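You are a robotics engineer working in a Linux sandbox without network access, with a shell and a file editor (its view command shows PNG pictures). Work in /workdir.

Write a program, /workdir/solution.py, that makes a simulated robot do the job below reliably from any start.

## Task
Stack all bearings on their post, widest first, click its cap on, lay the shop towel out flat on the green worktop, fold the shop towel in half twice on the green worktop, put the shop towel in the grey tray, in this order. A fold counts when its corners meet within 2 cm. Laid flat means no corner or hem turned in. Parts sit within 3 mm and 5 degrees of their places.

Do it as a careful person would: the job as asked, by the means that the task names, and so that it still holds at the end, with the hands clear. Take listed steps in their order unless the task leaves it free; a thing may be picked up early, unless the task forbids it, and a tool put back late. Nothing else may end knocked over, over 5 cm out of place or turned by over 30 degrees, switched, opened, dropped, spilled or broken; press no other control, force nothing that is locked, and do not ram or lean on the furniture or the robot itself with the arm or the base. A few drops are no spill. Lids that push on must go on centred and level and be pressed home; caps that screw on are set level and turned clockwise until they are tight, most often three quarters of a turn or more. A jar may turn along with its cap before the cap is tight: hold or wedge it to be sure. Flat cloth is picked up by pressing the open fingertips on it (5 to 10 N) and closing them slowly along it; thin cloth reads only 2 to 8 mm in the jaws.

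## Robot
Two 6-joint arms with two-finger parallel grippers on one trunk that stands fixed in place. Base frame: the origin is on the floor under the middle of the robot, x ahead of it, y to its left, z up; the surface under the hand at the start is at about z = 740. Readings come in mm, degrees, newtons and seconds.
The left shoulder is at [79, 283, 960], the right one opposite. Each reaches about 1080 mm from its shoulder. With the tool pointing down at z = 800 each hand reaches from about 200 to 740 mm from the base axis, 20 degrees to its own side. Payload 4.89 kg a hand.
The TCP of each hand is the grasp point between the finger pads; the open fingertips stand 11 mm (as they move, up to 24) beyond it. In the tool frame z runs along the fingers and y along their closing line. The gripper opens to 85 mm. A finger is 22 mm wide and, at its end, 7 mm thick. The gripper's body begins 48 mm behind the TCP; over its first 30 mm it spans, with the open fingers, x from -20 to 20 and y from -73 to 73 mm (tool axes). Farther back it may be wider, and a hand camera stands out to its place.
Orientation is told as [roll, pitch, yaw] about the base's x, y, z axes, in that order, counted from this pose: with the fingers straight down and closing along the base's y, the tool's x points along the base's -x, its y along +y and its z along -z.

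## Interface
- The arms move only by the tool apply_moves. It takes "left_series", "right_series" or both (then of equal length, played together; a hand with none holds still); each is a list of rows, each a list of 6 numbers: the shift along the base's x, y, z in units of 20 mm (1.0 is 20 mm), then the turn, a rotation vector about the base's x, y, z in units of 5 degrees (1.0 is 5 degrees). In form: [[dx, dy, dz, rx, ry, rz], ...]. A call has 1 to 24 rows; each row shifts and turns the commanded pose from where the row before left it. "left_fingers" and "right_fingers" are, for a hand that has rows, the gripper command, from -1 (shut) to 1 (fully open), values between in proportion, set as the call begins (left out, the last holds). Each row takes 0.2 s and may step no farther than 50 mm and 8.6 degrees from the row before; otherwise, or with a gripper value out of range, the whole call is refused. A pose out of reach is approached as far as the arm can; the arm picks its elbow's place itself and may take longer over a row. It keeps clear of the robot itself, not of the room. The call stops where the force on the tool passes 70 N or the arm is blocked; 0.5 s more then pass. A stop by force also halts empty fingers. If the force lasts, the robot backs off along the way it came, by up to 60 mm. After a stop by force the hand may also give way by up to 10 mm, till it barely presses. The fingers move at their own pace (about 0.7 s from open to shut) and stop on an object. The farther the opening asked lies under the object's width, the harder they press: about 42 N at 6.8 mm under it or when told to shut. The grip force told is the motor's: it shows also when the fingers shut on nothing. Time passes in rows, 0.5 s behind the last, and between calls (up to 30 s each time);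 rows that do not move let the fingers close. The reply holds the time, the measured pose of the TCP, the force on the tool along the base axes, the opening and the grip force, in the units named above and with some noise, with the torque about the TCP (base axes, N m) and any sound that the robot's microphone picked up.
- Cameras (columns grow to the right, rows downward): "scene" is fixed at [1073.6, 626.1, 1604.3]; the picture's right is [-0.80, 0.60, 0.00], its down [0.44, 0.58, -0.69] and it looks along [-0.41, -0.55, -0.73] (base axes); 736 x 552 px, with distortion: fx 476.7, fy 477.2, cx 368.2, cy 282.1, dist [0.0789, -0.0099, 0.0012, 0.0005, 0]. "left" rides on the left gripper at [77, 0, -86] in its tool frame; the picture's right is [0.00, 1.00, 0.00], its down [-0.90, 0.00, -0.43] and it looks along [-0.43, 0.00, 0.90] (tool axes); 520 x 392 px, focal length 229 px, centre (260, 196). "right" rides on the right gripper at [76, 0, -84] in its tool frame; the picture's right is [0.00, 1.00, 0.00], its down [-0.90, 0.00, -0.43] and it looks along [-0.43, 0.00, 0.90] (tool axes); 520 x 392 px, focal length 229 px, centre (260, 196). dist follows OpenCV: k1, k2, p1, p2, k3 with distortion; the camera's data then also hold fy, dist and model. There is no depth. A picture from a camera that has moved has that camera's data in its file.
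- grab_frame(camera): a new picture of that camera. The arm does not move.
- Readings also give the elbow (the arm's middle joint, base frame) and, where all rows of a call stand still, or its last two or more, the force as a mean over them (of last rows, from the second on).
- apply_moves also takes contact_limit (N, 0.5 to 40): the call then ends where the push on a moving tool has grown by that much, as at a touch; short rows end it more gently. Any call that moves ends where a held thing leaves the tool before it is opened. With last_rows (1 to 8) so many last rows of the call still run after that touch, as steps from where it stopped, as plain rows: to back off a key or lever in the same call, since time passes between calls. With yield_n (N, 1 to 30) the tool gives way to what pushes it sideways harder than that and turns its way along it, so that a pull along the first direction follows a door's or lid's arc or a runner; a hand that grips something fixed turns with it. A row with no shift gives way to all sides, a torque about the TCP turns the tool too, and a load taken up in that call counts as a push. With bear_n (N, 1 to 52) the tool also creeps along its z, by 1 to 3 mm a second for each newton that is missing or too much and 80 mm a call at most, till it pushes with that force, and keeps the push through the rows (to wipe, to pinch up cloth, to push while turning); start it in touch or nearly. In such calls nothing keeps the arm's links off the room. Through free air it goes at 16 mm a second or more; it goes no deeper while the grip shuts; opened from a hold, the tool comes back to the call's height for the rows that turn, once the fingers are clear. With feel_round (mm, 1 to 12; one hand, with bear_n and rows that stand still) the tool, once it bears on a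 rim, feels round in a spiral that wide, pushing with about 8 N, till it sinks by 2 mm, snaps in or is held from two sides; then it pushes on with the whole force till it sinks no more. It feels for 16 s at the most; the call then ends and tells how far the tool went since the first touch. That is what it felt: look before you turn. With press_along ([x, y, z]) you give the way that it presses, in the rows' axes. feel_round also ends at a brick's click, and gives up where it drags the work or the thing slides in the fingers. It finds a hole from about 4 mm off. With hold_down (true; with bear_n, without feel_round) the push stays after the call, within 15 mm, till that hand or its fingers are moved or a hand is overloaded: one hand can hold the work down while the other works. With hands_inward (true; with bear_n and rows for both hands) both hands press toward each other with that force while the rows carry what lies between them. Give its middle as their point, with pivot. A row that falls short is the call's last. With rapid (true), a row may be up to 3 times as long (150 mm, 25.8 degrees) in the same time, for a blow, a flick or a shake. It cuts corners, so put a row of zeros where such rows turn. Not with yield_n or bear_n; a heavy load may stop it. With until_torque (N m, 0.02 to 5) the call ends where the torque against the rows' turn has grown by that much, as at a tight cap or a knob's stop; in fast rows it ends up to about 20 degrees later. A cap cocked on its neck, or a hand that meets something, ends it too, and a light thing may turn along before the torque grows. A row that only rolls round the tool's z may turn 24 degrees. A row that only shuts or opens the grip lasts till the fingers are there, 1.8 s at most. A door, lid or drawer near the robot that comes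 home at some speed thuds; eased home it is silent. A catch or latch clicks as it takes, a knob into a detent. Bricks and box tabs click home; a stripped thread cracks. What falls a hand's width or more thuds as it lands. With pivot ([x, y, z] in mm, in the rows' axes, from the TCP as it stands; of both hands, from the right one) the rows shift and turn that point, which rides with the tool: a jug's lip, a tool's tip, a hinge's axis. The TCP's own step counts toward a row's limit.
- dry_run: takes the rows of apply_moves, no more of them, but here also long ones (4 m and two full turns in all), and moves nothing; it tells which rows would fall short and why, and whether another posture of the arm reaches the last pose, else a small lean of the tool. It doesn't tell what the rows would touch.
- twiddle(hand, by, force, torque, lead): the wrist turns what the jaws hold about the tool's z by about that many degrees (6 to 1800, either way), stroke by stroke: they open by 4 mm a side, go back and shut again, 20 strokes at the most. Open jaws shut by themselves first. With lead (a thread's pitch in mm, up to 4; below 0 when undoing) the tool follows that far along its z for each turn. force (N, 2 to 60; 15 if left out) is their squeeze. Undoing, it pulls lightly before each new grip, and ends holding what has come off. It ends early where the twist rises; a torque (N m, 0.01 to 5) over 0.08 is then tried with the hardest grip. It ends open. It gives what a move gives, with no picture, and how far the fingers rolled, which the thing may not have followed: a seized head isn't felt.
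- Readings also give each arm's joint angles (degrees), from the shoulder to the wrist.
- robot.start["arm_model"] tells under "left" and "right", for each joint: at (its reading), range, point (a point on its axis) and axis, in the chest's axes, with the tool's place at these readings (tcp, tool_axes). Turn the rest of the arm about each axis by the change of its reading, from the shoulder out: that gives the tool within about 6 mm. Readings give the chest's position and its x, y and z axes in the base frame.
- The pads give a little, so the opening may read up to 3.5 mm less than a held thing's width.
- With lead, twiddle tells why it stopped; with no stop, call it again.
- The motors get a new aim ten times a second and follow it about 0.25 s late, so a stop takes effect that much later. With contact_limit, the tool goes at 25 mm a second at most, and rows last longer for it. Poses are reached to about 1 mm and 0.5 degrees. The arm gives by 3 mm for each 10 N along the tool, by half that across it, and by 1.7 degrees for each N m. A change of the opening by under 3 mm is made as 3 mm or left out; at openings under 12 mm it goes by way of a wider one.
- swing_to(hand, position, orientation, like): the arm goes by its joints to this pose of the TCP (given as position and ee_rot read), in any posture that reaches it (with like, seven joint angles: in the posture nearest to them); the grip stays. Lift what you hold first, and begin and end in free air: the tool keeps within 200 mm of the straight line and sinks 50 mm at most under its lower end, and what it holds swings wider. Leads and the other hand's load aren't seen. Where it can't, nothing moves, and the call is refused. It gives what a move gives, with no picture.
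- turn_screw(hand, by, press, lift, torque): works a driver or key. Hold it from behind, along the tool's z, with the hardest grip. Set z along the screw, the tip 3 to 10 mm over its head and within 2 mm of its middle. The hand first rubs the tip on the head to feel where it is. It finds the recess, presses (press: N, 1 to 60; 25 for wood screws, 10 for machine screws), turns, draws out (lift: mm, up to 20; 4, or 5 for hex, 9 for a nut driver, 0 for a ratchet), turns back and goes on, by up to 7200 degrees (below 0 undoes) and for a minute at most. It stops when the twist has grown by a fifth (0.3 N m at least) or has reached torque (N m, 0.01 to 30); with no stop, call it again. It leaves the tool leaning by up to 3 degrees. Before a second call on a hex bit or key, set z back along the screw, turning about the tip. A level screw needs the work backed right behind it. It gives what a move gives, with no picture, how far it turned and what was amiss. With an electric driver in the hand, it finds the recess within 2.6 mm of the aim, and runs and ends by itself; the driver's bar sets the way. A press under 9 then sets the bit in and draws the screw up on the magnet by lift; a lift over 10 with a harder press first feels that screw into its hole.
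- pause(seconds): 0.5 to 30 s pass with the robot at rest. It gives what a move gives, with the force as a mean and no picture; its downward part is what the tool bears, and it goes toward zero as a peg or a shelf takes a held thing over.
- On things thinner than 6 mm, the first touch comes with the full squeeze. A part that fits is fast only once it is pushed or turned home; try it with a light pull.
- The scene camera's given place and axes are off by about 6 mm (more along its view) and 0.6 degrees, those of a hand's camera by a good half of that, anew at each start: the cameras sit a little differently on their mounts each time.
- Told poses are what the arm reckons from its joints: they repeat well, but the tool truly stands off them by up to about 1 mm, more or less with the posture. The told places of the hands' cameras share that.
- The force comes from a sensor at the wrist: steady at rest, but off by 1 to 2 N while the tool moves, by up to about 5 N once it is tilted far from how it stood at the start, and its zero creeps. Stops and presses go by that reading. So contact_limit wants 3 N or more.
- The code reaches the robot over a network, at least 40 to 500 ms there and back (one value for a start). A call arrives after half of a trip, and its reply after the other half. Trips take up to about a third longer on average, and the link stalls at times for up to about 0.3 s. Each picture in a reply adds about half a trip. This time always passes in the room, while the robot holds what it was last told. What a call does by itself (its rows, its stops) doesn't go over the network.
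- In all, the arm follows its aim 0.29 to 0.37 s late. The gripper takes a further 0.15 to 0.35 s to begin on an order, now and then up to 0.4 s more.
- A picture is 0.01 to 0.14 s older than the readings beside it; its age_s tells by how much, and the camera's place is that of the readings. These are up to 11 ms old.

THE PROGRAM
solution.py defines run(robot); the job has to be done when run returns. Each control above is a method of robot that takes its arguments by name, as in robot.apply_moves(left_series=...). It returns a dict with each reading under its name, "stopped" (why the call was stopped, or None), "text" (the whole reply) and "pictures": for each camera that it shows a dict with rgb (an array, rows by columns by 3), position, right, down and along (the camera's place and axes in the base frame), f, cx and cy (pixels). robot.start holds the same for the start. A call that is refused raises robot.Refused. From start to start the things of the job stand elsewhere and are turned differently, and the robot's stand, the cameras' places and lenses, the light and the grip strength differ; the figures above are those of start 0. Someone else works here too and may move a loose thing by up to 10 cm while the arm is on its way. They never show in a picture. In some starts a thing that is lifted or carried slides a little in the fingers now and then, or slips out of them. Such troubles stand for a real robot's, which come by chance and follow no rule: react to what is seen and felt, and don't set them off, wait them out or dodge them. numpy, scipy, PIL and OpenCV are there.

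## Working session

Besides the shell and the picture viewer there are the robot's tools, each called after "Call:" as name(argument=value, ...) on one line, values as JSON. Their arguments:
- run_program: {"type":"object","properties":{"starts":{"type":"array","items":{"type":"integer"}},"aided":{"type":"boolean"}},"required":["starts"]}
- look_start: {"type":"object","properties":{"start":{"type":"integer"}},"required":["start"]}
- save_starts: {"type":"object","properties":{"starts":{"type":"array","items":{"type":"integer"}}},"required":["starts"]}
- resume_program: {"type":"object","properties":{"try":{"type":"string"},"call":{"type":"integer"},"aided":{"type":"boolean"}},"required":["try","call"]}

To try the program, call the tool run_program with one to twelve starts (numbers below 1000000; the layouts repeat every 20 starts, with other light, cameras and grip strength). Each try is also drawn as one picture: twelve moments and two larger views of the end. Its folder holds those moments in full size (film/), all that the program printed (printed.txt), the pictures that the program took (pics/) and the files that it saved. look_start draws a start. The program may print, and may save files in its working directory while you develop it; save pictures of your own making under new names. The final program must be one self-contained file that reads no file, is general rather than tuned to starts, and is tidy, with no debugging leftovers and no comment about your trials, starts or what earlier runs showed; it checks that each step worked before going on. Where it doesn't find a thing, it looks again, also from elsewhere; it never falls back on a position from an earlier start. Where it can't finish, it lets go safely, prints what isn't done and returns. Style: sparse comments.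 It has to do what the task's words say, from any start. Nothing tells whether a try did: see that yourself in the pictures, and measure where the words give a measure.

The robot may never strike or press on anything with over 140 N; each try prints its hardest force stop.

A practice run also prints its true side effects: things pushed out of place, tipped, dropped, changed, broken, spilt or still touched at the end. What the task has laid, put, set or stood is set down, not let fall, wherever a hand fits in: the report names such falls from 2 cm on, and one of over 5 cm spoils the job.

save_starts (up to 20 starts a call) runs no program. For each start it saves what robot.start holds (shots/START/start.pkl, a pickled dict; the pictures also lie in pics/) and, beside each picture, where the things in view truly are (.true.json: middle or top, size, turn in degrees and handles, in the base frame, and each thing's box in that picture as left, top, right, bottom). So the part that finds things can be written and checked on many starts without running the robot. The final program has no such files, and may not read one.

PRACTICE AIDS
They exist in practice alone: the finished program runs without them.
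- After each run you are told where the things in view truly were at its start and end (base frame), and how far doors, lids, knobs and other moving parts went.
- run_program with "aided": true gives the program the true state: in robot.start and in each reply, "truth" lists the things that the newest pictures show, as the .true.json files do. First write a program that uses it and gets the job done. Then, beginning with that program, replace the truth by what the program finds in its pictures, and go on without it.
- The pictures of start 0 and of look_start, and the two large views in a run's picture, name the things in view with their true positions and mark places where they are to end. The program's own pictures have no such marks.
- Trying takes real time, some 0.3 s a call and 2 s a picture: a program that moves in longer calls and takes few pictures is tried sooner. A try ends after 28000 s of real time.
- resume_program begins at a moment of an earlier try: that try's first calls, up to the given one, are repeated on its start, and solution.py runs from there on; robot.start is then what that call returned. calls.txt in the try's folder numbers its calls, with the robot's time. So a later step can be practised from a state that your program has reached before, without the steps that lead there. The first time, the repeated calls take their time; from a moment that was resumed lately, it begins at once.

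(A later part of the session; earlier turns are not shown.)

```bash
cd /workdir; cat src/p8*.py src/p9*.py dev/m50.py dev/dbg.py dev/build.sh dev/lg.sh
```

```text
PLEAT = 56.0
HANG = 218.0


def has_size(cloth, length, width):
    """Whether the towel lies as a clean rectangle of about this size."""
    sides = np.sort(cloth.box.sides)
    return abs(sides[1] - length) < 30 and abs(sides[0] - width) < 30 and cloth.fill > 0.86


class Folder(ClothHands):
    """Folds the towel by taking up the line of the fold and laying the hanging halves down; then puts it in the tray."""

    @staticmethod
    def middles(cloth, layers):
        """The middles of two opposite sides, the long ones if there are such; the left one first."""
        corners = [corner.tip for corner in cloth.frame]
        if layers > 1 and cloth.box.sides[1] > cloth.box.sides[0]:
            corners = corners[1:] + corners[:1]
        return sorted([(corners[1] + corners[2]) / 2, (corners[0] + corners[3]) / 2], key=lambda middle: -middle[1])

    @staticmethod
    def pleats(left, right, layers):
        inset = 15 if layers == 1 else 22
        return {"left": hold_at(left, unit(right - left), inset, PLEAT, layers),
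                "right": hold_at(right, unit(left - right), inset, PLEAT, layers)}

    @staticmethod
    def either_end(middle, lift, span, angle):
        return {hand: pose(middle + SIDE[hand] * span / 2 * direction(angle), TOUCH + lift, angle - 90 - 90 * SIDE[hand])
                for hand in HANDS}

    def landing(self, way, width):
        """Where a fold of this width is to lie, with room to lay it down in a direction."""
        swept = np.array([(105 if ahead > 0 else -190) * way + side * width / 2 * perp(way) for ahead, side in SQUARE])
        return self.bench.place_for(max(585, self.bench.front + 25 - swept[:, 0].min()), swept)

    def folding(self, holds, place, angle, way):
        """Stages of a fold: the pinch, up, round to an angle, and down in a direction so that it ends at a place."""
        chord = holds["left"].xy - holds["right"].xy
        start, first, span = holds["right"].xy + chord / 2, heading(chord), norm(chord)
        above = place - 205 * way
        stages = ([(start, 0.0, first)], [(start, 14 + t * (HANG - 14), first) for t in eased(12)],
                  [(start + t * (above - start), HANG, first + t * (angle - first)) for t in np.r_[eased(16), 1, 1]],
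                  [(above + run * way, np.interp(run, (0, 25, 145, 268), (HANG, 186, 135, 16)), angle) for run in 275 * eased(24)])
        stages = [[self.either_end(middle, lift, span, turn) for middle, lift, turn in stage] for stage in stages]
        return [{hand: [poses[hand] for poses in stage] for hand in HANDS} for stage in stages]

    def fold(self, cloth, layers):
        """One fold; gives where it then lies and which way it faces, or None if the towel was not taken up."""
        rig, holds = self.rig, self.pleats(*self.middles(cloth, layers), layers)
        for angle, side in ((165, -1), (150, -1), (135, -1)) if layers == 1 else ((150, 1), (135, 1), (110, 1)):
            way = direction(angle + 90 * side)
            place = self.landing(way, TOWEL / layers + 10)
            stages = self.folding(holds, place, angle, way)
            poses = {hand: stages[0][hand][0] for hand in HANDS}
            if all(self.bench.gap(p, PLEAT) > -3 for p in poses.values()) and rig.reaches(
                    {hand: [shifted(poses[hand], dz=HOVER), *(stage[hand][-1] for stage in stages)] for hand in HANDS}):
                break
        else:
            return None
        dbg("fold", layers, angle, holds["left"].xy, holds["right"].xy, place)
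        if not self.hover(poses, WIDE_OPEN):
            return None
        views, z = [rig.look(hand) for hand in HANDS], TOP + 0.6 + LAYER * layers
        dbg_views("hover", views, mount=rig.mount, holds=holds, z=z)
        near = Cloth(Plan(views, cloth.centre - 300, cloth.centre + 300, z))
        middles = [middle_of_side(view, hold.point, hold.inward, z) for view, hold in zip(views, holds.values())]
        if not near.found or norm(near.centre - cloth.centre) > 18 or any(middle is None for middle in middles):
            return None
        holds = self.pleats(*middles, layers)
        pinch, *stages = self.folding(holds, place, angle, way)
        held = self.pinch(holds, {hand: pinch[hand][0] for hand in HANDS}, 3)
        dbg("   held", held, *[rig.opening(h) for h in HANDS])
        for stage in stages if held else ():
            rig.follow(stage)
            dbg_corners(rig, "stage")
        self.let_go(HANDS, 30)
        return (place, way) if held else None

    def halve(self, cloth, layers):
        """Folds once; gives the towel as it then lies and the way its fold faces, or None if it did not come out right."""
        for _ in range(3):
            done = self.fold(cloth, layers)
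            if done:
                cloth = self.survey(2 * layers, done[0])
                dbg_gaps("fold%d" % layers)
                return (cloth, done[1]) if has_size(cloth, TOWEL / layers, TOWEL / 2) else None
            cloth = self.survey(layers, cloth.centre)
            if not (is_flat(cloth) if layers == 1 else has_size(cloth, TOWEL, TOWEL / 2)):
                break
        return None

    def way_in(self, middle):
        """The direction in which to enter the tray from a place, and where to line up for it."""
        tray = self.bench.tray
        square = TOWEL / 4 * SQUARE @ tray.axes
        ways = [(way, tray.centre - 280 * way) for way in (*tray.axes, *-tray.axes)]
        return max(ways, key=lambda w: min(self.bench.clearance(w[1] + square).min(), 0) - 0.5 * norm(w[1] - middle))

    def drawing(self, start, outward):
        """Legs of the hand's way from a pinch at the towel's fold: swing round, line up, over the rim, and down."""
        tray, first = self.bench.tray, heading(outward)
        middle = start[:2] - 70 * outward
        way, line_up = self.way_in(middle)
        if outside(tray, start) < 0:
            way = max((*tray.axes, *-tray.axes), key=lambda w: w @ outward)
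        last = first + wrap(heading(way) - first)

        def at(centre, angle, lift):
            return pose(centre + 70 * direction(angle), TOUCH + lift, start[5] + angle - first)

        entry = [at(tray.centre - 100 * way, last, 66), at(tray.centre - 8 * way, last, 22)]
        if outside(tray, start) < 0:
            return [at(middle, first, 55), at(tray.centre - 40 * way, last, 55), entry[1]]
        bearing = last + wrap(heading(line_up - middle + 60 * way) - last)
        swung = bearing + np.clip(last - bearing, -20, 20)
        swing = [at(middle + 0.25 * t * (line_up - middle), first + t * (swung - first), 14 + 16 * min(1, 3 * t)) for t in eased(20)]
        return [swing, at(line_up, last, 60), *entry]

    def draw_in(self, cloth, outward):
        """Takes the folded towel by the middle of its last fold and draws it into the tray; gives that fold's new direction."""
        rig, bench = self.rig, self.bench
        outward = max((*cloth.box.axes, *-cloth.box.axes), key=lambda way: way @ outward)
        edge = cloth.box.centre + outward * np.percentile((cloth.edge - cloth.box.centre) @ outward, 88)
        holds = {"right": hold_at(edge, -outward, layers=4)}
        legs = self.drawing(pose(holds["right"].xy, 0), outward)
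        poses = self.arrange(holds, {"right": legs[-1][5]},
                             lambda p: {"right": [np.atleast_2d(leg)[-1] for leg in self.drawing(p["right"], outward)]})
        dbg("draw", edge, outward, poses and poses["right"], legs[-1])
        watch = pose((bench.tray.centre[0], bench.tray.centre[1] + 560), 1120, -90, -25)
        if not poses or not self.go({"left": watch, "right": shifted(poses["right"], dz=HOVER)}, {"right": 44}):
            return outward
        if self.pinch(holds, poses):
            legs, yaw = self.drawing(rig.pose("right"), outward), rig.pose("right")[5]
            for _ in range(8):
                if not legs or not self.has_cloth("right"):
                    break
                leg = legs.pop(0)
                rig.follow({"right": leg}) if np.ndim(leg) == 2 else self.glide({"right": leg}, 10)
                views = [rig.look(hand) for hand in HANDS]
                dbg_views("draw", views, mount=rig.mount)
                dbg_gaps("leg")
                if bench.find_tray(views):
                    legs = self.drawing(rig.pose("right"), turned(outward, rig.pose("right")[5] - yaw))
            outward = turned(outward, rig.pose("right")[5] - yaw)
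        self.let_go(["right"], 30)
        return outward

    def stow(self, cloth, outward):
        """Puts the folded towel in the tray; True if it then lies there, still folded."""
        rig, bench = self.rig, self.bench
        for _ in range(4):
            self.go({"right": pose(bench.tray.centre + (40, 0), 1060, pitch=15)}, {"right": 85})
            bench.find_tray([rig.look("right")])
            outward = self.draw_in(cloth, outward)
            place = rig.pose("right")[:2] - 70 * outward
            self.go({"right": pose(place + (40, 0), TOUCH + HOVER, pitch=15)}, {"right": 85})
            cloth = self.survey(4, place, [rig.look("right")])
            dbg_gaps("tray")
            if not has_size(cloth, TOWEL / 2, TOWEL / 2):
                return False
            dbg("   in tray", outside(bench.tray, cloth.edge).max())
            if outside(bench.tray, cloth.edge).max() < 0:
                return True
        return False


def stack_and_cap(rig):
    job = StackJob(rig, Bench(overview(rig)))
    for part in BEARINGS:
        job.stack(part)
    job.cap()
    job.rise()


def put_towel_away(rig):
    """Lays the towel out, folds it twice and stows it; begins anew if a step does not come out right."""
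    bench = Bench(overview(rig))
    spreader, folder = Spreader(rig, bench), Folder(rig, bench)
    for _ in range(6):
        half = folder.halve(spreader.flatten(14), 1)
        quarter = half and folder.halve(half[0], 2)
        if quarter and folder.stow(*quarter):
            return
        spreader.spread(spreader.survey())
    raise Unfinished("the towel is not folded in the tray")


def run(robot):
    rig = Rig(robot)
    try:
        stack_and_cap(rig)
        put_towel_away(rig)
    except (Unfinished, robot.Refused) as reason:
        print("Not done:", reason)
def run(robot):
    import traceback
    dbg(time.time()); dbg_truth(robot.start)
    rig = Rig(robot)
    try:
        job = StackJob(rig, Bench(overview(rig)))
        for part in BEARINGS: job.stack(part)
        job.cap(); job.rise()
        dbg('STACKED', rig.state['clock'], time.time())
    except Exception as e:
        dbg('UNFINISHED', traceback.format_exc())
    try:
        bench = Bench(overview(rig))
        spreader, folder = Spreader(rig, bench), Folder(rig, bench)
        cloth = spreader.flatten(7); dbg('FLAT', rig.state['clock'], time.time())
        r = folder.halve(cloth, 1); dbg('HALF', bool(r))
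        r = r and folder.halve(r[0], 2); dbg('QUARTER', bool(r))
        r = r and folder.stow(*r); dbg('STOWED', r)
    except Exception as e:
        dbg('UNFINISHED', traceback.format_exc())
    dbg('END', rig.state['clock'], time.time())
import builtins, pickle, time
import numpy as _np
_np.set_printoptions(precision=1, suppress=True, linewidth=220)
TRUTH = {}
def dbg(*a):
    with open("log.txt", "a") as f: builtins.print(*[round(float(x), 2) if isinstance(x, (float, _np.floating)) else x for x in a], file=f)
def dbg_if(c, *a):
    if c: dbg(*a)
def dbg_truth(r):
    t = r.get('truth') or []
    if isinstance(t, dict): t = t['things']
    for x in t: TRUTH[x['name']] = x
def dbg_towel(tag=''):
    t = TRUTH.get('shop towel')
    if t: dbg('   TRUE', tag, [[int(v) for v in c] for c in t['own_corners']], t['lies_open'], t['top_z'])
def dbg_move(rig, rows, fingers, options):
    s = rig.state
    dbg('      mv', s['clock'], len(next(iter(rows.values()))), {k[0]: round(float(v)) for k, v in (fingers or {}).items()} or '', {k: v for k, v in options.items() if k != 'rapid'} or '',
        *[f"|{h[0]} {rig.pose(h)} F{rig.force(h)} o{s[h+'_opening']}/{s[h+'_finger_force']:.0f}" for h in rows], (s['stopped'] or '')[:110], *[f'{k}={v}' for k, v in s.items() if 'sound' in k or 'heard' in k])
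_COUNT = {}
def dbg_save(tag, obj):
    _COUNT[tag] = _COUNT.get(tag, -1) + 1
    with open(f'{tag}_{_COUNT[tag]:02d}.pkl', 'wb') as f: pickle.dump((obj, dict(TRUTH)), f)
def dbg_views(tag, views, **extra):
    dbg_save(tag, dict(views=[(v.picture, v.tool, v.opening) for v in views], **extra))
def dbg_image(tag, rgb):
    import cv2
    _COUNT['i' + tag] = _COUNT.get('i' + tag, -1) + 1
    cv2.imwrite(f"{tag}_{_COUNT['i'+tag]:02d}.jpg", _np.clip(rgb, 0, 255).astype('uint8')[..., ::-1])
def draw_cloth(c, marks=(), truth=None):
    import cv2
    v = _np.clip(c.plan.rgb, 0, 255).astype('uint8').copy()
    P = lambda p: tuple(int(round(x)) for x in c.plan.cell(p[:2])[::-1])
    if c.found:
        cv2.polylines(v, [_np.array([P(p) for p in c.edge])], True, (255, 255, 255), 1)
        for k in c.corners:
            cv2.putText(v, f'{k.quality:.2f}/{k.kind}', P(k.tip + (-6, -30)), 0, 0.7, (255, 255, 0) if k.quality > 0.45 else (0, 0, 0), 2)
        cv2.putText(v, f'{c.cover:.2f} {c.box.sides[0]:.0f}x{c.box.sides[1]:.0f}', (5, v.shape[0] - 10), 0, 0.8, (255, 255, 0), 2)
    t = truth or TRUTH.get('shop towel')
    if t:
        for i, p in enumerate(t['own_corners']): cv2.circle(v, P(p), 7, (0, 255, 255) if i % 2 else (255, 0, 255), 2)
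    for p in marks: cv2.circle(v, P(p), 6, (0, 0, 255), -1)
    return v
def dbg_cloth(c, marks=()):
    dbg_image('cloth', draw_cloth(c, marks))
def dbg_peek(rig, tag):
    if 'truth' in rig.robot.start:
        dbg_truth(rig.robot.grab_frame(camera='scene')); dbg_towel(tag)
def dbg_corners(rig, tag):
    if 'truth' in rig.robot.start:
        for cam in ('right', 'left', 'scene'):
            r = rig.robot.grab_frame(camera=cam); dbg_truth(r)
            t = r.get('truth') or []
            if any(x['name'] == 'shop towel' for x in (t['things'] if isinstance(t, dict) else t)): break
        dbg_towel(tag)
        return _np.array(TRUTH['shop towel']['own_corners'])[:, :2]
def dbg_gaps(tag):
    t = TRUTH.get('shop towel')
    if t:
        C = _np.array(t["own_corners"])
        dbg('GAPS', tag, _np.sort([_np.linalg.norm(C[i] - C[j]) for i in range(4) for j in range(i)]).round(), t['lies_open'])
def dbg_fit(tag, f, *a):
    t = TRUTH.get(f.part.name if f.part.name != 'cap' else 'keeper cap')
    c = (f.top + f.foot) / 2
    dbg('   FIT', tag, f.part.name[:5], 'n%02d' % _COUNT.get('look', -1), c, 'tilt', round(slant(f.normal)), 'score', getattr(f, 'score', 0.0), *(('err', c - t['centre'], 'ttilt', t.get('tilt')) if t else ()), *a)
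#!/bin/bash
# usage: build.sh main.py  (debug build)
cd /workdir; cat dev/dbg.py src/p[0-8]*.py ${1:-src/p9_main.py} > solution.py; python3 -c "import ast;ast.parse(open('solution.py').read())"; date
#!/bin/bash
# usage: lg.sh PATTERN dirs...
p=$1; shift
for d in "$@"; do echo "== $d"; grep -E "$p" $d/log.txt | sed 's/array(//g; s/np.float64(//g; s/\])/]/g; s/  */ /g; s/\. / /g; s/\.\]/]/g; s/\.,/,/g' | cut -c1-${W:-200}; done
```

```bash
cd /workdir; cat dev/old4_p8.py; diff dev/old4_p5.py src/p5_cloth.py; grep -n "def slide" -A32 dev/old4_p6.py
```

```text
# The height of a fold's way, and how far it has come, as shares of its length.
ARC = ((0, 0.1, 0.3, 0.4, 0.55, 1), (0, 0.09, 0.26, 0.28, 0.22, 0))
# How far a corner comes to lie beyond the fingertips, along the fold's way and across it; by layers and hand.
FLAP = {(1, "left"): (27, 16), (1, "right"): (29, 20), (2, "left"): (29, 20), (2, "right"): (29, 20)}
SLACK = 0.0


def has_size(cloth, length, width):
    """Whether the towel lies as a clean rectangle of about this size."""
    sides = np.sort(cloth.box.sides)
    return abs(sides[1] - length) < 30 and abs(sides[0] - width) < 30 and cloth.fill > 0.86


class Folder(ClothHands):
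    """Folds the towel toward the robot, turns it, folds it again and draws it into the tray."""

    @staticmethod
    def arc(start, end, shares, hand):
        """Poses on the way of a fold: up and over, then low and flat, so that the top layer comes down taut."""
        a, b = tips(start), tips(end)
        way = []
        for s in shares:
            point = a + s * (b - a) + (0, -SIDE[hand] * 5 * min(1.0, 8 * s, 8 - 8 * s), norm(b - a) * np.interp(s, *ARC))
            way.append(by_tips(point, point[2], np.interp(s, (0.05, 0.8), (start[5], end[5])),
                               roll=np.interp(s, (0.5, 0.97), (start[3], end[3]))))
        return way

    def fold(self, cloth, layers, deeper=0.0):
        """Carries the far corners onto the near ones; gives where those were last seen, or None if no fold was begun."""
        rig, z = self.rig, TOP + layers * LAYER
        movers = {"left": cloth.frame[2], "right": cloth.frame[3]}
        targets = {"left": cloth.frame[1], "right": cloth.frame[0]}
        holds = {hand: hold_at(c.tip + min(c.blunt, 8) / 2 * c.inward, c.inward, 18 + deeper, 44 + 2 * deeper, layers)
                 for hand, c in movers.items()}
        turns = {hand: wrap(heading(-targets[hand].inward) - heading(movers[hand].inward)) for hand in HANDS}

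        def way(hand, start, tilt, shares):
            yaw, target = start[5] + turns[hand], targets[hand]
            point = target.tip + np.add(FLAP[layers, hand], deeper) @ target.hems
            return self.arc(start, by_tips(point, z + 20, yaw, roll=tilt * (direction(yaw + 90) @ target.inward)), shares, hand)

        def options(hand):
            stances = sorted(self.stances(hand, holds[hand], turns[hand]), key=lambda p: -SIDE[hand] * axes(p)[1, 0])
            for tilt, p in itertools.product((20, 10, 0), stances):
                landing = way(hand, p, tilt, np.linspace(0.6, 1, 9))
                if min(self.bench.gap(q, 14) for q in (*landing, backed(landing[-1], 35))) > 3:
                    yield p, tilt

        choices = (dict(zip(HANDS, choice)) for choice in itertools.product(*map(options, HANDS)))
        choice = next((c for c in choices if rig.reaches(
            {hand: [shifted(p, dz=HOVER), p, *way(hand, p, tilt, (0.35, 0.8, 1.0))] for hand, (p, tilt) in c.items()})), None)
        dbg("fold", layers, deeper, choice and [(round(p[5]), tilt) for p, tilt in choice.values()])
        if not choice or not self.hover({hand: choice[hand][0] for hand in HANDS}, {hand: holds[hand].width for hand in HANDS}):
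            return None
        views = {hand: rig.look(hand) for hand in HANDS}
        dbg_views("hover", views.values(), mount=rig.mount)
        seen = {hand: corner_seen(views[hand], movers[hand], z) for hand in HANDS}
        dbg_corners(rig, "before")
        dbg("   movers", *[(movers[h].tip, seen[h] and seen[h].tip, round(movers[h].blunt)) for h in HANDS])
        if not all(seen.values()):
            return None
        poses = {hand: shifted(choice[hand][0], *(seen[hand].tip - movers[hand].tip)) for hand in HANDS}
        self.pinch(holds, poses, 1, SLACK)
        dbg_corners(rig, "pinched")
        dbg("   tips", *[tips(rig.pose(h)) for h in HANDS], *[rig.opening(h) for h in HANDS], rig.force("left"))
        if not all(self.has_cloth(hand, layers) for hand in HANDS):
            self.let_go(HANDS, 50)
            return None
        starts = {hand: rig.pose(hand) for hand in HANDS}
        for shares in (0.8 * eased(18), 0.8 + 0.16 * eased(4), (0.98, 1.0)):
            rig.follow({hand: way(hand, starts[hand], choice[hand][1], shares) for hand in HANDS})
            views = {hand: rig.look(hand) for hand in HANDS}
            dbg_views("mid", views.values(), mount=rig.mount)
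            dbg_corners(rig, "mid")
            seen = {hand: corner_seen(views[hand], targets[hand], z) for hand in HANDS}
            dbg("   targets", *[(seen[h] and seen[h].tip, tips(rig.pose(h)), rig.opening(h)) for h in HANDS], rig.force("left"))
            if shares[-1] < 1:
                targets.update({hand: corner for hand, corner in seen.items() if corner})
        rig.grip(dict.fromkeys(HANDS, 14))
        away = {hand: backed(rig.pose(hand), 35) for hand in HANDS}
        rig.move(away, step=12)
        rig.move({hand: pose(p, TOUCH + HOVER, p[5]) for hand, p in away.items()})
        return targets

    def halve(self, cloth, layers, place):
        """Folds the towel; gives it and how far apart its corners lie at worst, or None if it is spoilt."""
        rig, width = self.rig, TOWEL / layers
        lever = np.array([0.0, 140.0] if layers == 1 else [-90.0, 55.0])
        for attempt in range(4):
            angle = 90 * (cloth.box.sides[1] > cloth.box.sides[0] + 90) - heading(cloth.box.axes[0])
            if abs(angle) > 10 or attempt and norm(cloth.box.centre - place) + 2 * abs(angle) > 14:
                self.slide(cloth, place, angle, lever, layers)
                cloth = self.survey(layers, place)
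                dbg_gaps("slid")
            if has_size(cloth, TOWEL, width):
                cloth = self.smooth_corners(cloth, layers, (2, 3), place)
            if not has_size(cloth, TOWEL, width):
                return None
            targets = abs(cloth.box.sides[0] - TOWEL) < 30 and self.fold(cloth, layers, 2.0 * attempt)
            if targets:
                rig.grip(WIDE_OPEN)
                cloth = self.survey(2 * layers, place, [rig.look(hand) for hand in HANDS])
                dbg_gaps(f"fold{layers}")
                if not has_size(cloth, width, TOWEL / 2):
                    return None
                ends = {"left": cloth.frame[1], "right": cloth.frame[0]}
                dbg("   ends", *[(targets[h].tip, c.tip, cloth.top_corner(c), round(c.blunt)) for h, c in ends.items()])
                return cloth, max(scatter([targets[hand].tip, c.tip, cloth.top_corner(c)]) for hand, c in ends.items())
            cloth = self.survey(layers, place)
        return None

    def way_in(self, middle):
        """The direction in which to enter the tray from a place, and where to line up for it."""
        tray = self.bench.tray
        square = 100 * np.array([(1, 1), (1, -1), (-1, -1), (-1, 1)]) @ tray.axes
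        ways = [(way, tray.centre - 280 * way) for way in (*tray.axes, *-tray.axes)]
        return max(ways, key=lambda w: min(self.bench.clearance(w[1] + square).min(), 0) - 0.5 * norm(w[1] - middle))

    def drawing(self, start, outward):
        """Legs of the hand's way from a pinch at the towel's fold: swing round, line up, over the rim, and down."""
        tray, first = self.bench.tray, heading(outward)
        middle = start[:2] - 70 * outward
        way, line_up = self.way_in(middle)
        if outside(tray, start) < 0:
            way = max((*tray.axes, *-tray.axes), key=lambda w: w @ outward)
        last = first + wrap(heading(way) - first)

        def at(centre, angle, lift):
            return pose(centre + 70 * direction(angle), TOUCH + lift, start[5] + angle - first)

        entry = [at(tray.centre - 100 * way, last, 66), at(tray.centre - 8 * way, last, 22)]
        if outside(tray, start) < 0:
            return [at(middle, first, 55), at(tray.centre - 40 * way, last, 55), entry[1]]
        bearing = last + wrap(heading(line_up - middle + 60 * way) - last)
        swung = bearing + np.clip(last - bearing, -20, 20)
        swing = [at(middle + 0.25 * t * (line_up - middle), first + t * (swung - first), 14 + 16 * min(1, 3 * t)) for t in eased(20)]
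        return [swing, at(line_up, last, 60), *entry]

    def draw_in(self, cloth, outward):
        """Takes the folded towel by the middle of its last fold and draws it into the tray; gives that fold's new direction."""
        rig, bench = self.rig, self.bench
        outward = max((*cloth.box.axes, *-cloth.box.axes), key=lambda way: way @ outward)
        edge = cloth.box.centre + outward * np.percentile((cloth.edge - cloth.box.centre) @ outward, 88)
        holds = {"right": hold_at(edge, -outward, layers=4)}
        legs = self.drawing(pose(holds["right"].xy, 0), outward)
        poses = self.arrange(holds, {"right": legs[-1][5]},
                             lambda p: {"right": [np.atleast_2d(leg)[-1] for leg in self.drawing(p["right"], outward)]})
        dbg("draw", edge, outward, poses and poses["right"], legs[-1])
        watch = pose((bench.tray.centre[0], bench.tray.centre[1] + 560), 1120, -90, -25)
        if not poses or not self.go({"left": watch, "right": shifted(poses["right"], dz=HOVER)}, {"right": 44}):
            return outward
        if self.pinch(holds, poses):
            dbg_corners(rig, "pinched")
            dbg_gaps("pinched")
            legs, yaw = self.drawing(rig.pose("right"), outward), rig.pose("right")[5]
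            for _ in range(8):
                if not legs or not self.has_cloth("right"):
                    break
                leg = legs.pop(0)
                rig.follow({"right": leg}) if np.ndim(leg) == 2 else self.glide({"right": leg}, 10)
                views = [rig.look(hand) for hand in HANDS]
                dbg_views("draw", views, mount=rig.mount)
                dbg_corners(rig, "leg")
                dbg_gaps("leg")
                if bench.find_tray(views):
                    legs = self.drawing(rig.pose("right"), turned(outward, rig.pose("right")[5] - yaw))
            outward = turned(outward, rig.pose("right")[5] - yaw)
        self.let_go(["right"], 30)
        return outward

    def stow(self, cloth):
        """Puts the folded towel in the tray; gives how far apart its corners then lie, or None if it is spoilt."""
        rig, bench, outward = self.rig, self.bench, cloth.box.axes[0]
        for _ in range(4):
            self.go({"right": pose(bench.tray.centre + (40, 0), 1060, pitch=15)}, {"right": 85})
            bench.find_tray([rig.look("right")])
            outward = self.draw_in(cloth, outward)
            place = rig.pose("right")[:2] - 70 * outward
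            self.go({"right": pose(place + (40, 0), TOUCH + HOVER, pitch=15)}, {"right": 85})
            cloth = self.survey(4, place, [rig.look("right")])
            dbg_gaps("tray")
            if not has_size(cloth, TOWEL / 2, TOWEL / 2):
                return None
            dbg("   in tray", outside(bench.tray, cloth.edge).max())
            if outside(bench.tray, cloth.edge).max() < 0:
                corner = min(cloth.frame, key=lambda c: c.tip @ (outward + perp(outward)))
                dbg("   end", corner.tip, cloth.top_corner(corner), corner.blunt)
                return scatter([corner.tip, cloth.top_corner(corner)])
        return None
140,153c140,151
< def corner_seen(view, corner, z):
<     """A corner of the towel as a near view shows it, or None if there is none close to where it is expected."""
<     view.free[1:-1, 1:-1] = 255
<     plan = Plan([view], corner.tip - 90, corner.tip + 90, z)
<     local = (plan.place(np.argwhere(cloth_mask(plan))) - corner.tip) @ np.linalg.inv(corner.hems)
<     if len(local) < 400:
<         return None
<     apex, shift = local[local.sum(1).argmin()], np.zeros(2)
<     for k in (0, 1):
<         rows = np.round((local[:, 1 - k] - apex[1 - k]) / 2)
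<         shift[k] = np.percentile([local[rows == row, k].min(initial=99) for row in range(3, 15)], 30) - 0.3
<     if norm(shift) > 45 or norm(shift - apex) > 20 + corner.blunt:
<         return None
<     return Item(**{**vars(corner), "tip": corner.tip + shift @ corner.hems})
---
> def middle_of_side(view, point, inward, z):
>     """Where the towel's middle stripe meets its outline, near a guess, as a close view shows it; or None."""
>     plan, along = Plan([view], point - 110, point + 110, z), perp(inward)
>     offsets, depths = np.arange(-22, 22.1, 0.5), np.arange(14.0, 60, 2)[:, None]
>     green = np.log(cv2.GaussianBlur(plan.rgb[..., 1], (0, 0), 0.8) + 20)
>     on, before, behind = (np.array([plan.values(green, point + (offsets[:, None, None] + stripe + aside) * along + depths * inward)
>                                     for stripe in (-CHECK, 0, CHECK)]) for aside in (0, -7, 7))
>     fit = (on - np.maximum(before, behind)).mean((0, 2))
>     stripe, steps = point + offsets[fit.argmax()] * along, np.arange(-30.0, 30)
>     inside = plan.values(cloth_mask(plan) * 1.0, stripe + steps[:, None, None] * inward + np.c_[-25:26:5] * along).mean(1) > 0.5
>     dbg("   stripe", offsets[fit.argmax()], fit.max() * 100, steps[inside.argmax()])
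>     return stripe + steps[inside.argmax()] * inward if fit.max() > 0.1 and inside[-1] and not inside[0] else None
140:    def slide(self, cloth, goal, angle, lever, layers):
141-        """Presses the towel with both hands and slides it to the goal, turning it where there is room."""
142-        rig, start = self.rig, cloth.box.centre
143-        low = TOP + tip_reach(30) + layers * LAYER - 1.5
144-        outline = (cloth.edge[::15] - start).T
145-
146-        def stages(via):
147-            legs = ((start, 0), (via, 0), (via, angle), (goal, angle))
148-            return [(start, 0.0)] + [(a + t * (b - a), u + t * (v - u)) for (a, u), (b, v) in zip(legs, legs[1:])
149-                                     for t in eased(2 + int(norm(b - a) / 22 + abs(v - u) / 7))]
150-
151-        def bother(via):
152-            room = [self.bench.clearance(middle + np.outer(outline[0], direction(a)) + np.outer(outline[1], direction(a + 90))).min()
153-                    for middle, a in stages(via)]
154-            return np.maximum(0, 14 - np.array(room)).sum() + 0.05 * (norm(via - start) + norm(goal - via))
155-
156-        vias = [goal] + [start + shift for shift in itertools.product(range(0, 221, 30), range(-60, 121, 15))]
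157-        for via in sorted(vias, key=bother)[:12] + [goal]:
158-            ways = {hand: [pose(middle + SIDE[hand] * turned(lever, a - angle), low, heading(lever) + a - angle - 90 - 90 * SIDE[hand])
159-                           for middle, a in stages(via)] for hand in HANDS}
160-            if rig.reaches({hand: [shifted(way[0], dz=HOVER), *way[::3], way[-1]] for hand, way in ways.items()}):
161-                dbg("slide", start, via, goal, angle, bother(via))
162-                if not self.hover({hand: way[0] for hand, way in ways.items()}, dict.fromkeys(HANDS, 30)):
163-                    return False
164-                if rig.move({hand: [shifted(way[0], dz=dz) for dz in (40, 10, 0)] for hand, way in ways.items()}, step=24):
165-                    rig.follow(ways)
166-                rig.move({hand: [shifted(rig.pose(hand), dz=dz) for dz in (20, HOVER)] for hand in HANDS})
167-                return True
168-        return False
```

```bash
cd /workdir; W=220 dev/lg.sh "post|UNFIN|Unfin|STACKED" runs/028_start27 runs/028_start37 | head -30; for s in 23 35 32; do echo "=== $s"; grep -n -E "cap|stopped|force|UNFIN|Unfin" runs/028_start$s/log.txt | cut -c1-230 | head -50; done
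```

```text
== runs/028_start27
 post [570.3 319.3 763 ] 0.08
UNFINISHED Traceback (most recent call last):
 self.find_post(views)
 File "solution.py", line 750, in find_post
 raise Unfinished("the post is not in sight")
<run_path>.Unfinished: the post is not in sight
 post [571.8 320.3 763 ] 0.08
UNFINISHED Traceback (most recent call last):
 self.find_post(views)
 File "solution.py", line 750, in find_post
 raise Unfinished("the post is not in sight")
<run_path>.Unfinished: the post is not in sight
== runs/028_start37
 post [467.6 225.6 754 ] 0.05
UNFINISHED Traceback (most recent call last):
 self.find_post(views)
 File "solution.py", line 750, in find_post
 raise Unfinished("the post is not in sight")
<run_path>.Unfinished: the post is not in sight
 post [467.2 225.6 754 ] 0.05
UNFINISHED Traceback (most recent call last):
 self.find_post(views)
 File "solution.py", line 750, in find_post
 raise Unfinished("the post is not in sight")
<run_path>.Unfinished: the post is not in sight
=== 23
33:      mv 48.4 10  {'contact_limit': 5} |l [475.7  40.  787.4  -0.1  33.   -0. ] F[ 0.4 -0.9  0.9] o54.8/37 stopped in row 10 (left hand): the force on the tool changed by as much as was asked; the commanded pose now l
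72:      mv 93.2 10  {'contact_limit': 5} |l [478.6  39.6 801.8   0.1  32.8   0.4] F[ 0.7 -1.  -0.1] o52.0/38 stopped in row 10 (left hand): the force on the tool changed by as much as was asked; the commanded pose now l
110:      mv 136.0 10  {'contact_limit': 5} |l [477.5  39.9 817.1  -0.1  33.   -0.3] F[ 0.4 -0.8  1.3] o45.6/37 stopped in row 10 (left hand): the force on the tool changed by as much as was asked; the commanded pose now l
151:      mv 177.1 10  {'contact_limit': 5} |l [477.8  40.1 833.    0.1  33.    0.1] F[ 0.6 -0.4  1. ] o39.6/38 stopped in row 10 (left hand): the force on the tool changed by as much as was asked; the commanded pose now l
188:      mv 216.9 9  {'contact_limit': 5} |l [478.6  40.  844.3   0.3  32.8   0.3] F[-0.5 -0.7  1.1] o34.4/38 stopped in row 9 (left hand): the force on the tool changed by as much as was asked; the commanded pose now li
227:      mv 256.9 9  {'contact_limit': 5} |l [477.3  40.2 855.    0.1  33.    0.2] F[0.9 0.1 0.6] o30.8/38 stopped in row 9 (left hand): the force on the tool changed by as much as was asked; the commanded pose now li
261:      mv 291.3 4  {'contact_limit': 5} |l [476.4  39.4 884.5   0.1  33.    0.1] F[ 0.7 -0.1 -0.7] o25.2/38 stopped in row 4 (left hand): the force on the tool changed by as much as was asked; the commanded pose now li
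266:      mv 294.9 10  {'contact_limit': 5} |l [477.8  39.7 866.    0.   33.1   0.1] F[0.7 0.2 0.7] o25.2/38 stopped in row 10 (left hand): the force on the tool changed by as much as was asked; the commanded pose now l
285:   FIT cap cap n74 [730.  175.6 750.5] tilt 18 score 0.0 err [-1.  -0.4  1.5] ttilt 0 0.67
294:   take cap [ 731.3  174.2  773.3   -4.2   15.8 -166.7] 39 short -0.02 shift [ 0.3 -2. ]
299:   cap held [-1.4 -0.5  2.9] 8.95 0.38
303:      mv 332.2 14  {'contact_limit': 5} |l [481.3  38.9 891.9  -0.3  33.2  -0.3] F[ 1.3  0.1 -0.4] o24.0/38 stopped in row 6 (left hand): the force on the tool changed by as much as was asked; the commanded pose now li
304:      mv 335.2 6  {'bear_n': 10, 'press_along': [0.0, 0.0, -1.0], 'feel_round': 4} |l [481.9  39.4 883.4  -0.2  32.7  -0.3] F[ 1.6 -0.2  4.2] o24.0/38 stopped in row 6 (left hand): it sank and bears again, or is held from two 
307:   cap held [-1.5  0.2  3.8] 7.63 0.38
311:      mv 341.3 14  {'contact_limit': 5} |l [480.7  39.2 891.9   0.1  33.1  -0. ] F[ 1.4 -0.4  0.1] o24.0/38 stopped in row 5 (left hand): the force on the tool changed by as much as was asked; the commanded pose now li
312:      mv 344.6 6  {'bear_n': 10, 'press_along': [0.0, 0.0, -1.0], 'feel_round': 4} |l [481.8  39.3 882.8  -0.1  33.1   0.4] F[ 1.8 -0.6  4.8] o24.0/38 stopped in row 6 (left hand): it sank and bears again, or is held from two 
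315:   cap held [-1.  -0.3  2.5] 8.56 0.48
319:      mv 351.0 13  {'contact_limit': 5} |l [479.9  39.6 892.4   0.3  32.8   0.2] F[ 1.2 -0.6  0.3] o24.0/38 stopped in row 6 (left hand): the force on the tool changed by as much as was asked; the commanded pose now li
320:      mv 354.4 6  {'bear_n': 10, 'press_along': [0.0, 0.0, -1.0], 'feel_round': 4} |l [481.4  39.4 883.   -0.3  32.9  -0.2] F[ 2.1 -0.3  5.3] o24.0/38 stopped in row 6 (left hand): it sank and bears again, or is held from two 
324:      mv 359.7 11  {'contact_limit': 5} |l [653.3  94.6 784.3   0.2  32.9   0.1] F[0.1 0.  0.6] o24.0/38 stopped in row 5 (left hand): the force on the tool changed by as much as was asked; the commanded pose now li
358:   FIT cap cap n101 [690.2 122.3 756.5] tilt 9 score 0.0 err [ 0.2  0.3 -1.5] ttilt 0 0.53
363:   take cap [692.7 122.1 779.2   0.6  24.4   0.3] 39 short -0.55 shift [-0.1  0.1]
367:   cap held [-0.4 -0.1  5.9] 2.61 0.43
371:      mv 423.1 14  {'contact_limit': 5} |l [479.6  40.  877.8  -0.3  32.8  -0.2] F[-0.1  0.   0.1] o23.6/38 stopped in row 12 (left hand): the force on the tool changed by as much as was asked; the commanded pose now l
372:      mv 430.3 6  {'bear_n': 10, 'press_along': [0.0, 0.0, -1.0], 'feel_round': 4} |l [480.   41.3 876.2  -0.3  33.2   0.3] F[ 1.8 -0.3  7.1] o23.6/38 stopped in row 6 (left hand): it sank and bears again, or is held from two 
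375:   cap held [-0.8  3.  -0.2] 26.56 0.99
378:   cap held [-0.3  3.6 -0.5] 27.88 0.94
382:      mv 437.5 3   |l [656.   94.5 870.1  -0.1  33.9  -0.3] F[-3.7  0.6 -0.8] o25.2/38 stopped in row 3 (left hand): the force on the tool passed its limit at 73 N (the readings are from after the 
421:UNFINISHED Traceback (most recent call last):
423:    job.cap(); job.rise()
425:  File "solution.py", line 1160, in cap
426:    raise Unfinished("the cap is not on the post")
427:<run_path>.Unfinished: the cap is not on the post
494:      mv 561.0 22  {'contact_limit': 3.5} |l [ 474.9  -62.6 1184.2   -0.4    0.2    4.6] F[ 0.4 -2.1 -1.1] o2.9/38 |r [ 474.7 -410.8 1184.9    0.1    0.1   10.5] F[-0.6  2.9  0.5] o2.4/38 stopped in row 6 (left hand): the forc
514:      mv 602.8 21  {'contact_limit': 3.5} |l [ 475.4  -40.5 1184.3   -0.3   -0.3  -42.5] F[ 0.1 -1.1 -0.8] o2.9/15 |r [ 475.4 -434.4 1184.3    0.     0.2  -16.2] F[0.1 2.  0.5] o2.9/38 stopped in row 9 (left hand): the force o
535:      mv 644.5 22  {'contact_limit': 3.5} |l [ 475.2  -67.5 1184.5   -0.4   -0.1  -43.5] F[ 0.6 -1.6 -1. ] o1.6/38 |r [ 474.9 -406.9 1183.1   -0.4    0.3 -132.1] F[-0.4  1.9  0.6] o1.9/37 stopped in row 6 (right hand): the for
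556:      mv 687.5 22  {'contact_limit': 3.5} |l [ 479.   -57.5 1185.2    1.    -0.1  128.8] F[-1.3 -1.7 -1.2] o1.9/16 |r [ 470.9 -416.1 1183.3    0.7    0.3   44.3] F[-0.1  2.7  0. ] o1.6/37 stopped in row 7 (left hand): the forc
615:      mv 776.4 22  {'contact_limit': 3.5} |l [ 475.6  -59.8 1183.9    0.2    0.6  -45.3] F[ 0.3 -1.3 -0.7] o1.6/38 |r [ 475.  -414.3 1184.6    0.     0.1   44.8] F[0.3 2.6 0.2] o1.9/38 stopped in row 7 (left hand): the force o
687:      mv 893.9 22  {'contact_limit': 3.5} |l [ 474.8  -62.3 1183.1   -0.5    0.1  -44.6] F[-0.2 -1.9 -1.1] o2.4/32 |r [ 475.2 -410.6 1184.3   -0.6   -0.3 -136. ] F[-0.4  2.4  0.1] o1.6/38 stopped in row 6 (left hand): the forc
694:UNFINISHED Traceback (most recent call last):
698:    raise Unfinished("the towel does not lie flat")
699:<run_path>.Unfinished: the towel does not lie flat
=== 35
33:      mv 67.7 9  {'contact_limit': 5} |l [426.3  90.2 788.3   0.2  33.3   0.5] F[ 2.1  1.8 -0.7] o54.0/21 stopped in row 9 (left hand): the force on the tool changed by as much as was asked; the commanded pose now li
71:      mv 128.4 10  {'contact_limit': 5} |l [426.8  89.9 808.4   0.2  32.7   0.1] F[ 2.6  2.  -3.5] o50.7/18 stopped in row 7 (left hand): the force on the tool changed by as much as was asked; the commanded pose now li
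72:      mv 132.0 6  {'bear_n': 8, 'press_along': [0.0, 0.0, -1.0], 'feel_round': 3} |l [426.2  90.  800.4  -0.3  33.4  -0.2] F[1.2 2.2 3.5] o50.3/18 stopped in row 6 (left hand): it sank and bears again, or is held from two sides
100:      mv 179.7 3   |l [541.8 250.7 914.3   1.4  20.3 -89.7] F[ 0.5  0.2 -0.3] o32.6/2 stopped in row 3 (left hand): the held thing left the tool; the commanded pose is now the measured one
130:      mv 230.5 10  {'contact_limit': 5} |l [427.3  90.  823.2   0.1  33.1  -0.1] F[ 2.6  1.5 -2.6] o45.9/20 stopped in row 7 (left hand): the force on the tool changed by as much as was asked; the commanded pose now li
131:      mv 233.7 6  {'bear_n': 8, 'press_along': [0.0, 0.0, -1.0], 'feel_round': 3} |l [427.   89.9 817.1   0.5  33.3   0.2] F[0.2 1.4 3.8] o45.5/19 stopped in row 6 (left hand): it sank and bears again, or is held from two side
179:      mv 309.3 9  {'contact_limit': 5} |l [428.1  90.2 831.6   0.   33.1  -0.2] F[2.4 1.3 0.3] o39.6/21 stopped in row 9 (left hand): the force on the tool changed by as much as was asked; the commanded pose now li
206:      mv 354.3 3   |l [443.6 195.8 913.9  -0.2  32.7  45. ] F[ 1.6  2.3 -1.5] o0.0/17 stopped in row 3 (left hand): the held thing left the tool; the commanded pose is now the measured one
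235:      mv 400.2 9  {'contact_limit': 5} |l [428.5  90.4 844.2   0.1  33.3   0. ] F[ 0.9  1.4 -0.1] o34.8/21 stopped in row 9 (left hand): the force on the tool changed by as much as was asked; the commanded pose now li
268:      mv 454.2 6  {'contact_limit': 5} |l [429.1  90.8 876.3  -0.1  33.   -0.3] F[ 2.6  1.8 -0.8] o30.7/21 stopped in row 6 (left hand): the force on the tool changed by as much as was asked; the commanded pose now li
273:      mv 457.9 11  {'contact_limit': 5} |l [429.4  90.4 876.2   0.3  32.9   0.4] F[1.4 2.4 0.8] o30.7/21 stopped in row 3 (left hand): the force on the tool changed by as much as was asked; the commanded pose now li
274:      mv 464.1 6  {'bear_n': 8, 'press_along': [0.0, 0.0, -1.0], 'feel_round': 3} |l [428.6  90.4 858.3  -0.3  33.7  -0.3] F[0.8 1.4 3.9] o30.7/20 stopped in row 6 (left hand): it sank and bears again, or is held from two side
312:      mv 518.7 7  {'contact_limit': 5} |l [430.   90.3 866.1  -0.2  33.1  -0.1] F[2.  1.8 0.6] o25.2/21 stopped in row 7 (left hand): the force on the tool changed by as much as was asked; the commanded pose now li
331:   FIT cap cap n91 [335.3 106.3 752.9] tilt 29 score 0.0 err [-3.7  1.3 -1.1] ttilt 31 0.47
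336:   take cap [329.5 106.6 775.   -0.8   3.5  -0.3] 39 short -0.44 shift [ 0.7 -0.8]
342:      mv 574.7 11  {'contact_limit': 5} |l [604.8 145.  781.   -0.1  33.   -0.1] F[ 2.6  1.6 -0.4] o24.1/21 stopped in row 7 (left hand): the force on the tool changed by as much as was asked; the commanded pose now li
355:   FIT cap cap n100 [602.5 145.1 755.9] tilt 9 score 0.0 err [-0.5  0.1 -2.1] ttilt 0 0.54
360:   take cap [604.8 145.3 778.7  -0.6  24.   -0.3] 39 short 0.04 shift [0.1 0.1]
364:   cap held [0.  0.4 5.5] 1.89 0.64
368:      mv 620.8 14  {'contact_limit': 5} |l [429.8  90.1 878.   -0.2  33.2  -0.1] F[1.9 1.7 0. ] o24.1/21 stopped in row 12 (left hand): the force on the tool changed by as much as was asked; the commanded pose now l
369:      mv 630.8 6  {'bear_n': 10, 'press_along': [0.0, 0.0, -1.0], 'feel_round': 4} |l [431.9  90.7 876.7  -0.4  33.   -0.1] F[1.4 1.6 7.3] o24.1/21 stopped in row 6 (left hand): it sank and bears again, or is held from two sid
373:      mv 638.7 3   |l [606.2 144.8 864.4   0.   33.3  -0.2] F[-1.4  3.2 -4.1] o25.2/21 stopped in row 3 (left hand): the force on the tool passed its limit at 70 N (the readings are from after the 
412:UNFINISHED Traceback (most recent call last):
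414:    job.cap(); job.rise()
416:  File "solution.py", line 1160, in cap
417:    raise Unfinished("the cap is not on the post")
418:<run_path>.Unfinished: the cap is not on the post
437:      mv 775.2 30  {'contact_limit': 3.5} |l [ 475.   -27.9 1183.7    0.2   -0.2  -19.9] F[ 0.4 -1.4 -0.6] o2.2/20 |r [ 474.4 -336.  1183.6   -0.2    0.1   42. ] F[-0.1  2.   0. ] o3.7/5 stopped in row 11 (right hand): the for
458:      mv 822.3 22  {'contact_limit': 3.5} |l [ 474.9   -5.6 1184.5    0.4    0.1  118.6] F[ 0.7 -2.2 -1. ] o2.2/21 |r [ 474.4 -358.4 1184.3    0.3    0.    45.5] F[-0.6  2.7 -0.2] o1.9/21 stopped in row 7 (left hand): the forc
=== 32
33:      mv 53.2 10  {'contact_limit': 5} |l [376.2 189.8 788.2   0.   33.3  -0.3] F[ 0.7 -0.7 -1.1] o54.7/27 stopped in row 10 (left hand): the force on the tool changed by as much as was asked; the commanded pose now l
71:      mv 102.5 11  {'contact_limit': 5} |l [377.1 189.6 803.5   0.   32.9   0.2] F[-0.6 -1.  -0.7] o51.8/26 stopped in row 10 (left hand): the force on the tool changed by as much as was asked; the commanded pose now l
109:      mv 150.2 10  {'contact_limit': 5} |l [377.7 190.  816.5   0.   33.   -0. ] F[-0.4 -1.5 -1. ] o46.8/27 stopped in row 9 (left hand): the force on the tool changed by as much as was asked; the commanded pose now li
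146:      mv 194.7 9  {'contact_limit': 5} |l [376.9 189.5 832.1   0.   33.   -0.4] F[ 0.9 -1.  -0.4] o39.6/26 stopped in row 9 (left hand): the force on the tool changed by as much as was asked; the commanded pose now li
184:      mv 241.9 9  {'contact_limit': 5} |l [376.7 189.8 843.9  -0.3  33.   -0.2] F[-0.1 -1.9 -0.4] o33.8/27 stopped in row 9 (left hand): the force on the tool changed by as much as was asked; the commanded pose now li
223:      mv 286.7 8  {'contact_limit': 5} |l [378.2 189.5 856.    0.   33.4  -0.1] F[ 0.3 -1.3  0.1] o32.0/27 stopped in row 8 (left hand): the force on the tool changed by as much as was asked; the commanded pose now li
261:      mv 329.7 8  {'contact_limit': 5} |l [378.9 189.8 865.7  -0.2  32.9  -0.2] F[ 0.2 -1.2 -0.1] o25.2/28 stopped in row 8 (left hand): the force on the tool changed by as much as was asked; the commanded pose now li
285:   FIT cap cap n75 [282.2 238.2 752. ] tilt 90 score 0.0 err [ 0.2 -1.8  0. ] ttilt 90 0.0
292:   take cap [282.2 238.2 773.    0.    0.    1.4] 39 short -0.08 shift [-1.9  1.3]
298:      mv 378.0 11  {'contact_limit': 5} |l [547.1 245.1 781.    0.    0.   89.7] F[0.1 0.2 1. ] o24.1/27 stopped in row 8 (left hand): the force on the tool changed by as much as was asked; the commanded pose now li
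312:   FIT cap cap n82 [542.8 246.9 761. ] tilt 90 score 0.0 err [-0.2 -0.1  0. ] ttilt 90 0.0
317:   take cap [542.9 228.4 776.9   0.   55.  -89.9] 39 short -0.09 shift [1.4 2. ]
323:      mv 418.1 11  {'contact_limit': 5} |l [547.9 260.3 775.1  -0.1 -35.1 -90. ] F[0.3 0.  2.6] o23.8/27 stopped in row 9 (left hand): the force on the tool changed by as much as was asked; the commanded pose now li
334:   FIT cap cap n88 [546.9 244.  756.4] tilt 8 score 0.0 err [-1.1 -0.  -1.6] ttilt 0 0.61
339:   take cap [554.6 248.  777.6   1.1  40.5  30.7] 39 short -0.47 shift [-0.3 -0.9]
345:      mv 451.4 11  {'contact_limit': 5} |l [553.7 243.9 779.2   0.2  33.2   0.1] F[ 0.3 -1.1 -1.1] o24.1/27 stopped in row 7 (left hand): the force on the tool changed by as much as was asked; the commanded pose now li
358:   FIT cap cap n97 [548.7 244.4 756.6] tilt 7 score 0.0 err [-0.3 -0.6 -1.4] ttilt 0 0.59
363:   take cap [556.9 246.8 777.8  -1.   40.2  14.4] 39 short -0.16 shift [-0.6 -0.2]
369:      mv 487.0 11  {'contact_limit': 5} |l [553.  244.7 779.8   0.1  32.9   0.1] F[ 0.7 -1.6 -0.8] o23.8/27 stopped in row 7 (left hand): the force on the tool changed by as much as was asked; the commanded pose now li
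382:   FIT cap cap n106 [548.4 243.8 756.3] tilt 7 score 0.0 err [-0.6 -0.2 -1.7] ttilt 0 0.62
387:   take cap [556.1 247.6 777.5   1.9  40.3  31.1] 39 short -0.36 shift [-0.4 -1.1]
393:      mv 526.0 11  {'contact_limit': 5} |l [553.  244.5 779.2  -0.1  32.6  -0.1] F[ 0.6 -1.2 -0.2] o23.8/27 stopped in row 8 (left hand): the force on the tool changed by as much as was asked; the commanded pose now li
406:   FIT cap cap n115 [548.3 244.2 756.7] tilt 7 score 0.0 err [-0.7 -0.8 -1.3] ttilt 0 0.6
411:   take cap [556.5 246.6 777.9  -0.9  40.2  14.5] 39 short 0.26 shift [ 0.6 -0.5]
417:      mv 563.3 11  {'contact_limit': 5} |l [553.9 245.  780.3  -0.2  33.2   0.2] F[ 0.6 -1.1 -0.5] o23.8/27 stopped in row 7 (left hand): the force on the tool changed by as much as was asked; the commanded pose now li
430:   FIT cap cap n124 [546.9 244.8 756.9] tilt 8 score 0.0 err [-1.1 -0.2 -1.1] ttilt 0 0.58
435:   take cap [555.7 246.7 777.9   1.5  41.4  15.9] 39 short -0.62 shift [-0.4 -0.5]
441:      mv 599.5 11  {'contact_limit': 5} |l [553.3 244.9 780.1  -0.2  33.   -0.3] F[ 0.  -0.8  0.2] o24.1/27 stopped in row 7 (left hand): the force on the tool changed by as much as was asked; the commanded pose now li
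462:   FIT cap cap n138 [479.4 285.1 756.7] tilt 9 score 0.0 err [-0.6  0.1 -1.3] ttilt 0 0.58
467:   take cap [487.3 289.5 777.7   0.2  41.6  30.1] 39 short 0.54 shift [-0.5 -0.6]
473:      mv 647.9 11  {'contact_limit': 5} |l [553.3 244.5 780.6   0.1  32.8  -0.1] F[ 0.2 -1.1 -1. ] o23.8/27 stopped in row 8 (left hand): the force on the tool changed by as much as was asked; the commanded pose now li
486:   FIT cap cap n147 [546.9 244.2 756.3] tilt 8 score 0.0 err [-1.1  0.2 -1.7] ttilt 0 0.56
491:   take cap [555.8 244.5 777.4  -0.8  41.   -0.5] 39 short -0.26 shift [-0.5  0.1]
497:      mv 681.8 11  {'contact_limit': 5} |l [553.  245.2 779.8   0.1  32.7   0.1] F[ 0.5 -1.  -0.8] o23.8/27 stopped in row 7 (left hand): the force on the tool changed by as much as was asked; the commanded pose now li
510:   FIT cap cap n156 [547.6 245.3 756.9] tilt 10 score 0.0 err [-1.4  0.3 -1.1] ttilt 0 0.52
515:   take cap [556.7 242.4 777.7   1.6  42.7 -14. ] 39 short -0.27 shift [-0.4  0.5]
521:      mv 716.4 11  {'contact_limit': 5} |l [553.1 245.3 780.3   0.1  32.9   0.2] F[ 0.8 -0.8 -0.7] o24.1/27 stopped in row 7 (left hand): the force on the tool changed by as much as was asked; the commanded pose now li
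534:   FIT cap cap n165 [547.9 245.3 756.2] tilt 9 score 0.0 err [-1.1  0.3 -1.8] ttilt 0 0.58
539:   take cap [557.  245.5 777.1  -0.6  41.7  -0.4] 39 short 0.18 shift [-0.8 -0.3]
545:      mv 750.4 11  {'contact_limit': 5} |l [553.4 244.7 779.7   0.   33.1   0.3] F[ 1.  -0.8 -0.3] o24.1/27 stopped in row 7 (left hand): the force on the tool changed by as much as was asked; the commanded pose now li
550:UNFINISHED Traceback (most recent call last):
552:    job.cap(); job.rise()
554:  File "solution.py", line 1160, in cap
555:    raise Unfinished("the cap is not on the post")
556:<run_path>.Unfinished: the cap is not on the post
575:      mv 795.2 33  {'contact_limit': 3.5} |l [ 474.9   57.2 1184.9    0.    -0.2  -16.9] F[-0.2 -2.2  0.7] o2.5/27 |r [ 474.7 -211.6 1183.9    0.1   -0.1   45.8] F[0.7 3.2 0.1] o2.2/27 stopped in row 10 (right hand): the force
595:      mv 833.9 22  {'contact_limit': 3.5} |l [ 474.4   80.9 1184.6   -0.4   -0.1  -44.7] F[ 0.4 -2.4  0.4] o1.4/27 |r [ 474.7 -236.  1183.7    0.2    0.    45.4] F[-0.2  1.8  0.8] o3.2/26 stopped in row 4 (left hand): the forc
615:      mv 876.1 22  {'contact_limit': 3.5} |l [ 476.2   75.4 1184.3   -0.2    0.   -30. ] F[ 0.6 -3.8  0. ] o2.2/27 |r [ 474.8 -230.7 1183.8    0.2    0.3   15.7] F[0.1 4.5 0.5] o2.5/6 stopped in row 3 (left hand): the force on
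636:      mv 918.2 22  {'contact_limit': 3.5} |l [ 478.7   95.9 1185.3    0.7   -0.3  142. ] F[ 0.4 -2.9 -0.3] o1.4/26 |r [ 471.7 -248.7 1182.8    0.9    0.8   43.6] F[0.4 3.1 0.3] o2.9/27 stopped in row 6 (right hand): the force 
657:      mv 958.7 22  {'contact_limit': 3.5} |l [ 480.2  100.4 1185.6    1.    -0.5  139.3] F[ 0.3 -1.9  0. ] o2.2/27 |r [ 469.9 -254.3 1182.3    0.4    0.6   46.2] F[0.5 1.9 0.3] o2.5/27 stopped in row 7 (left hand): the force o
```

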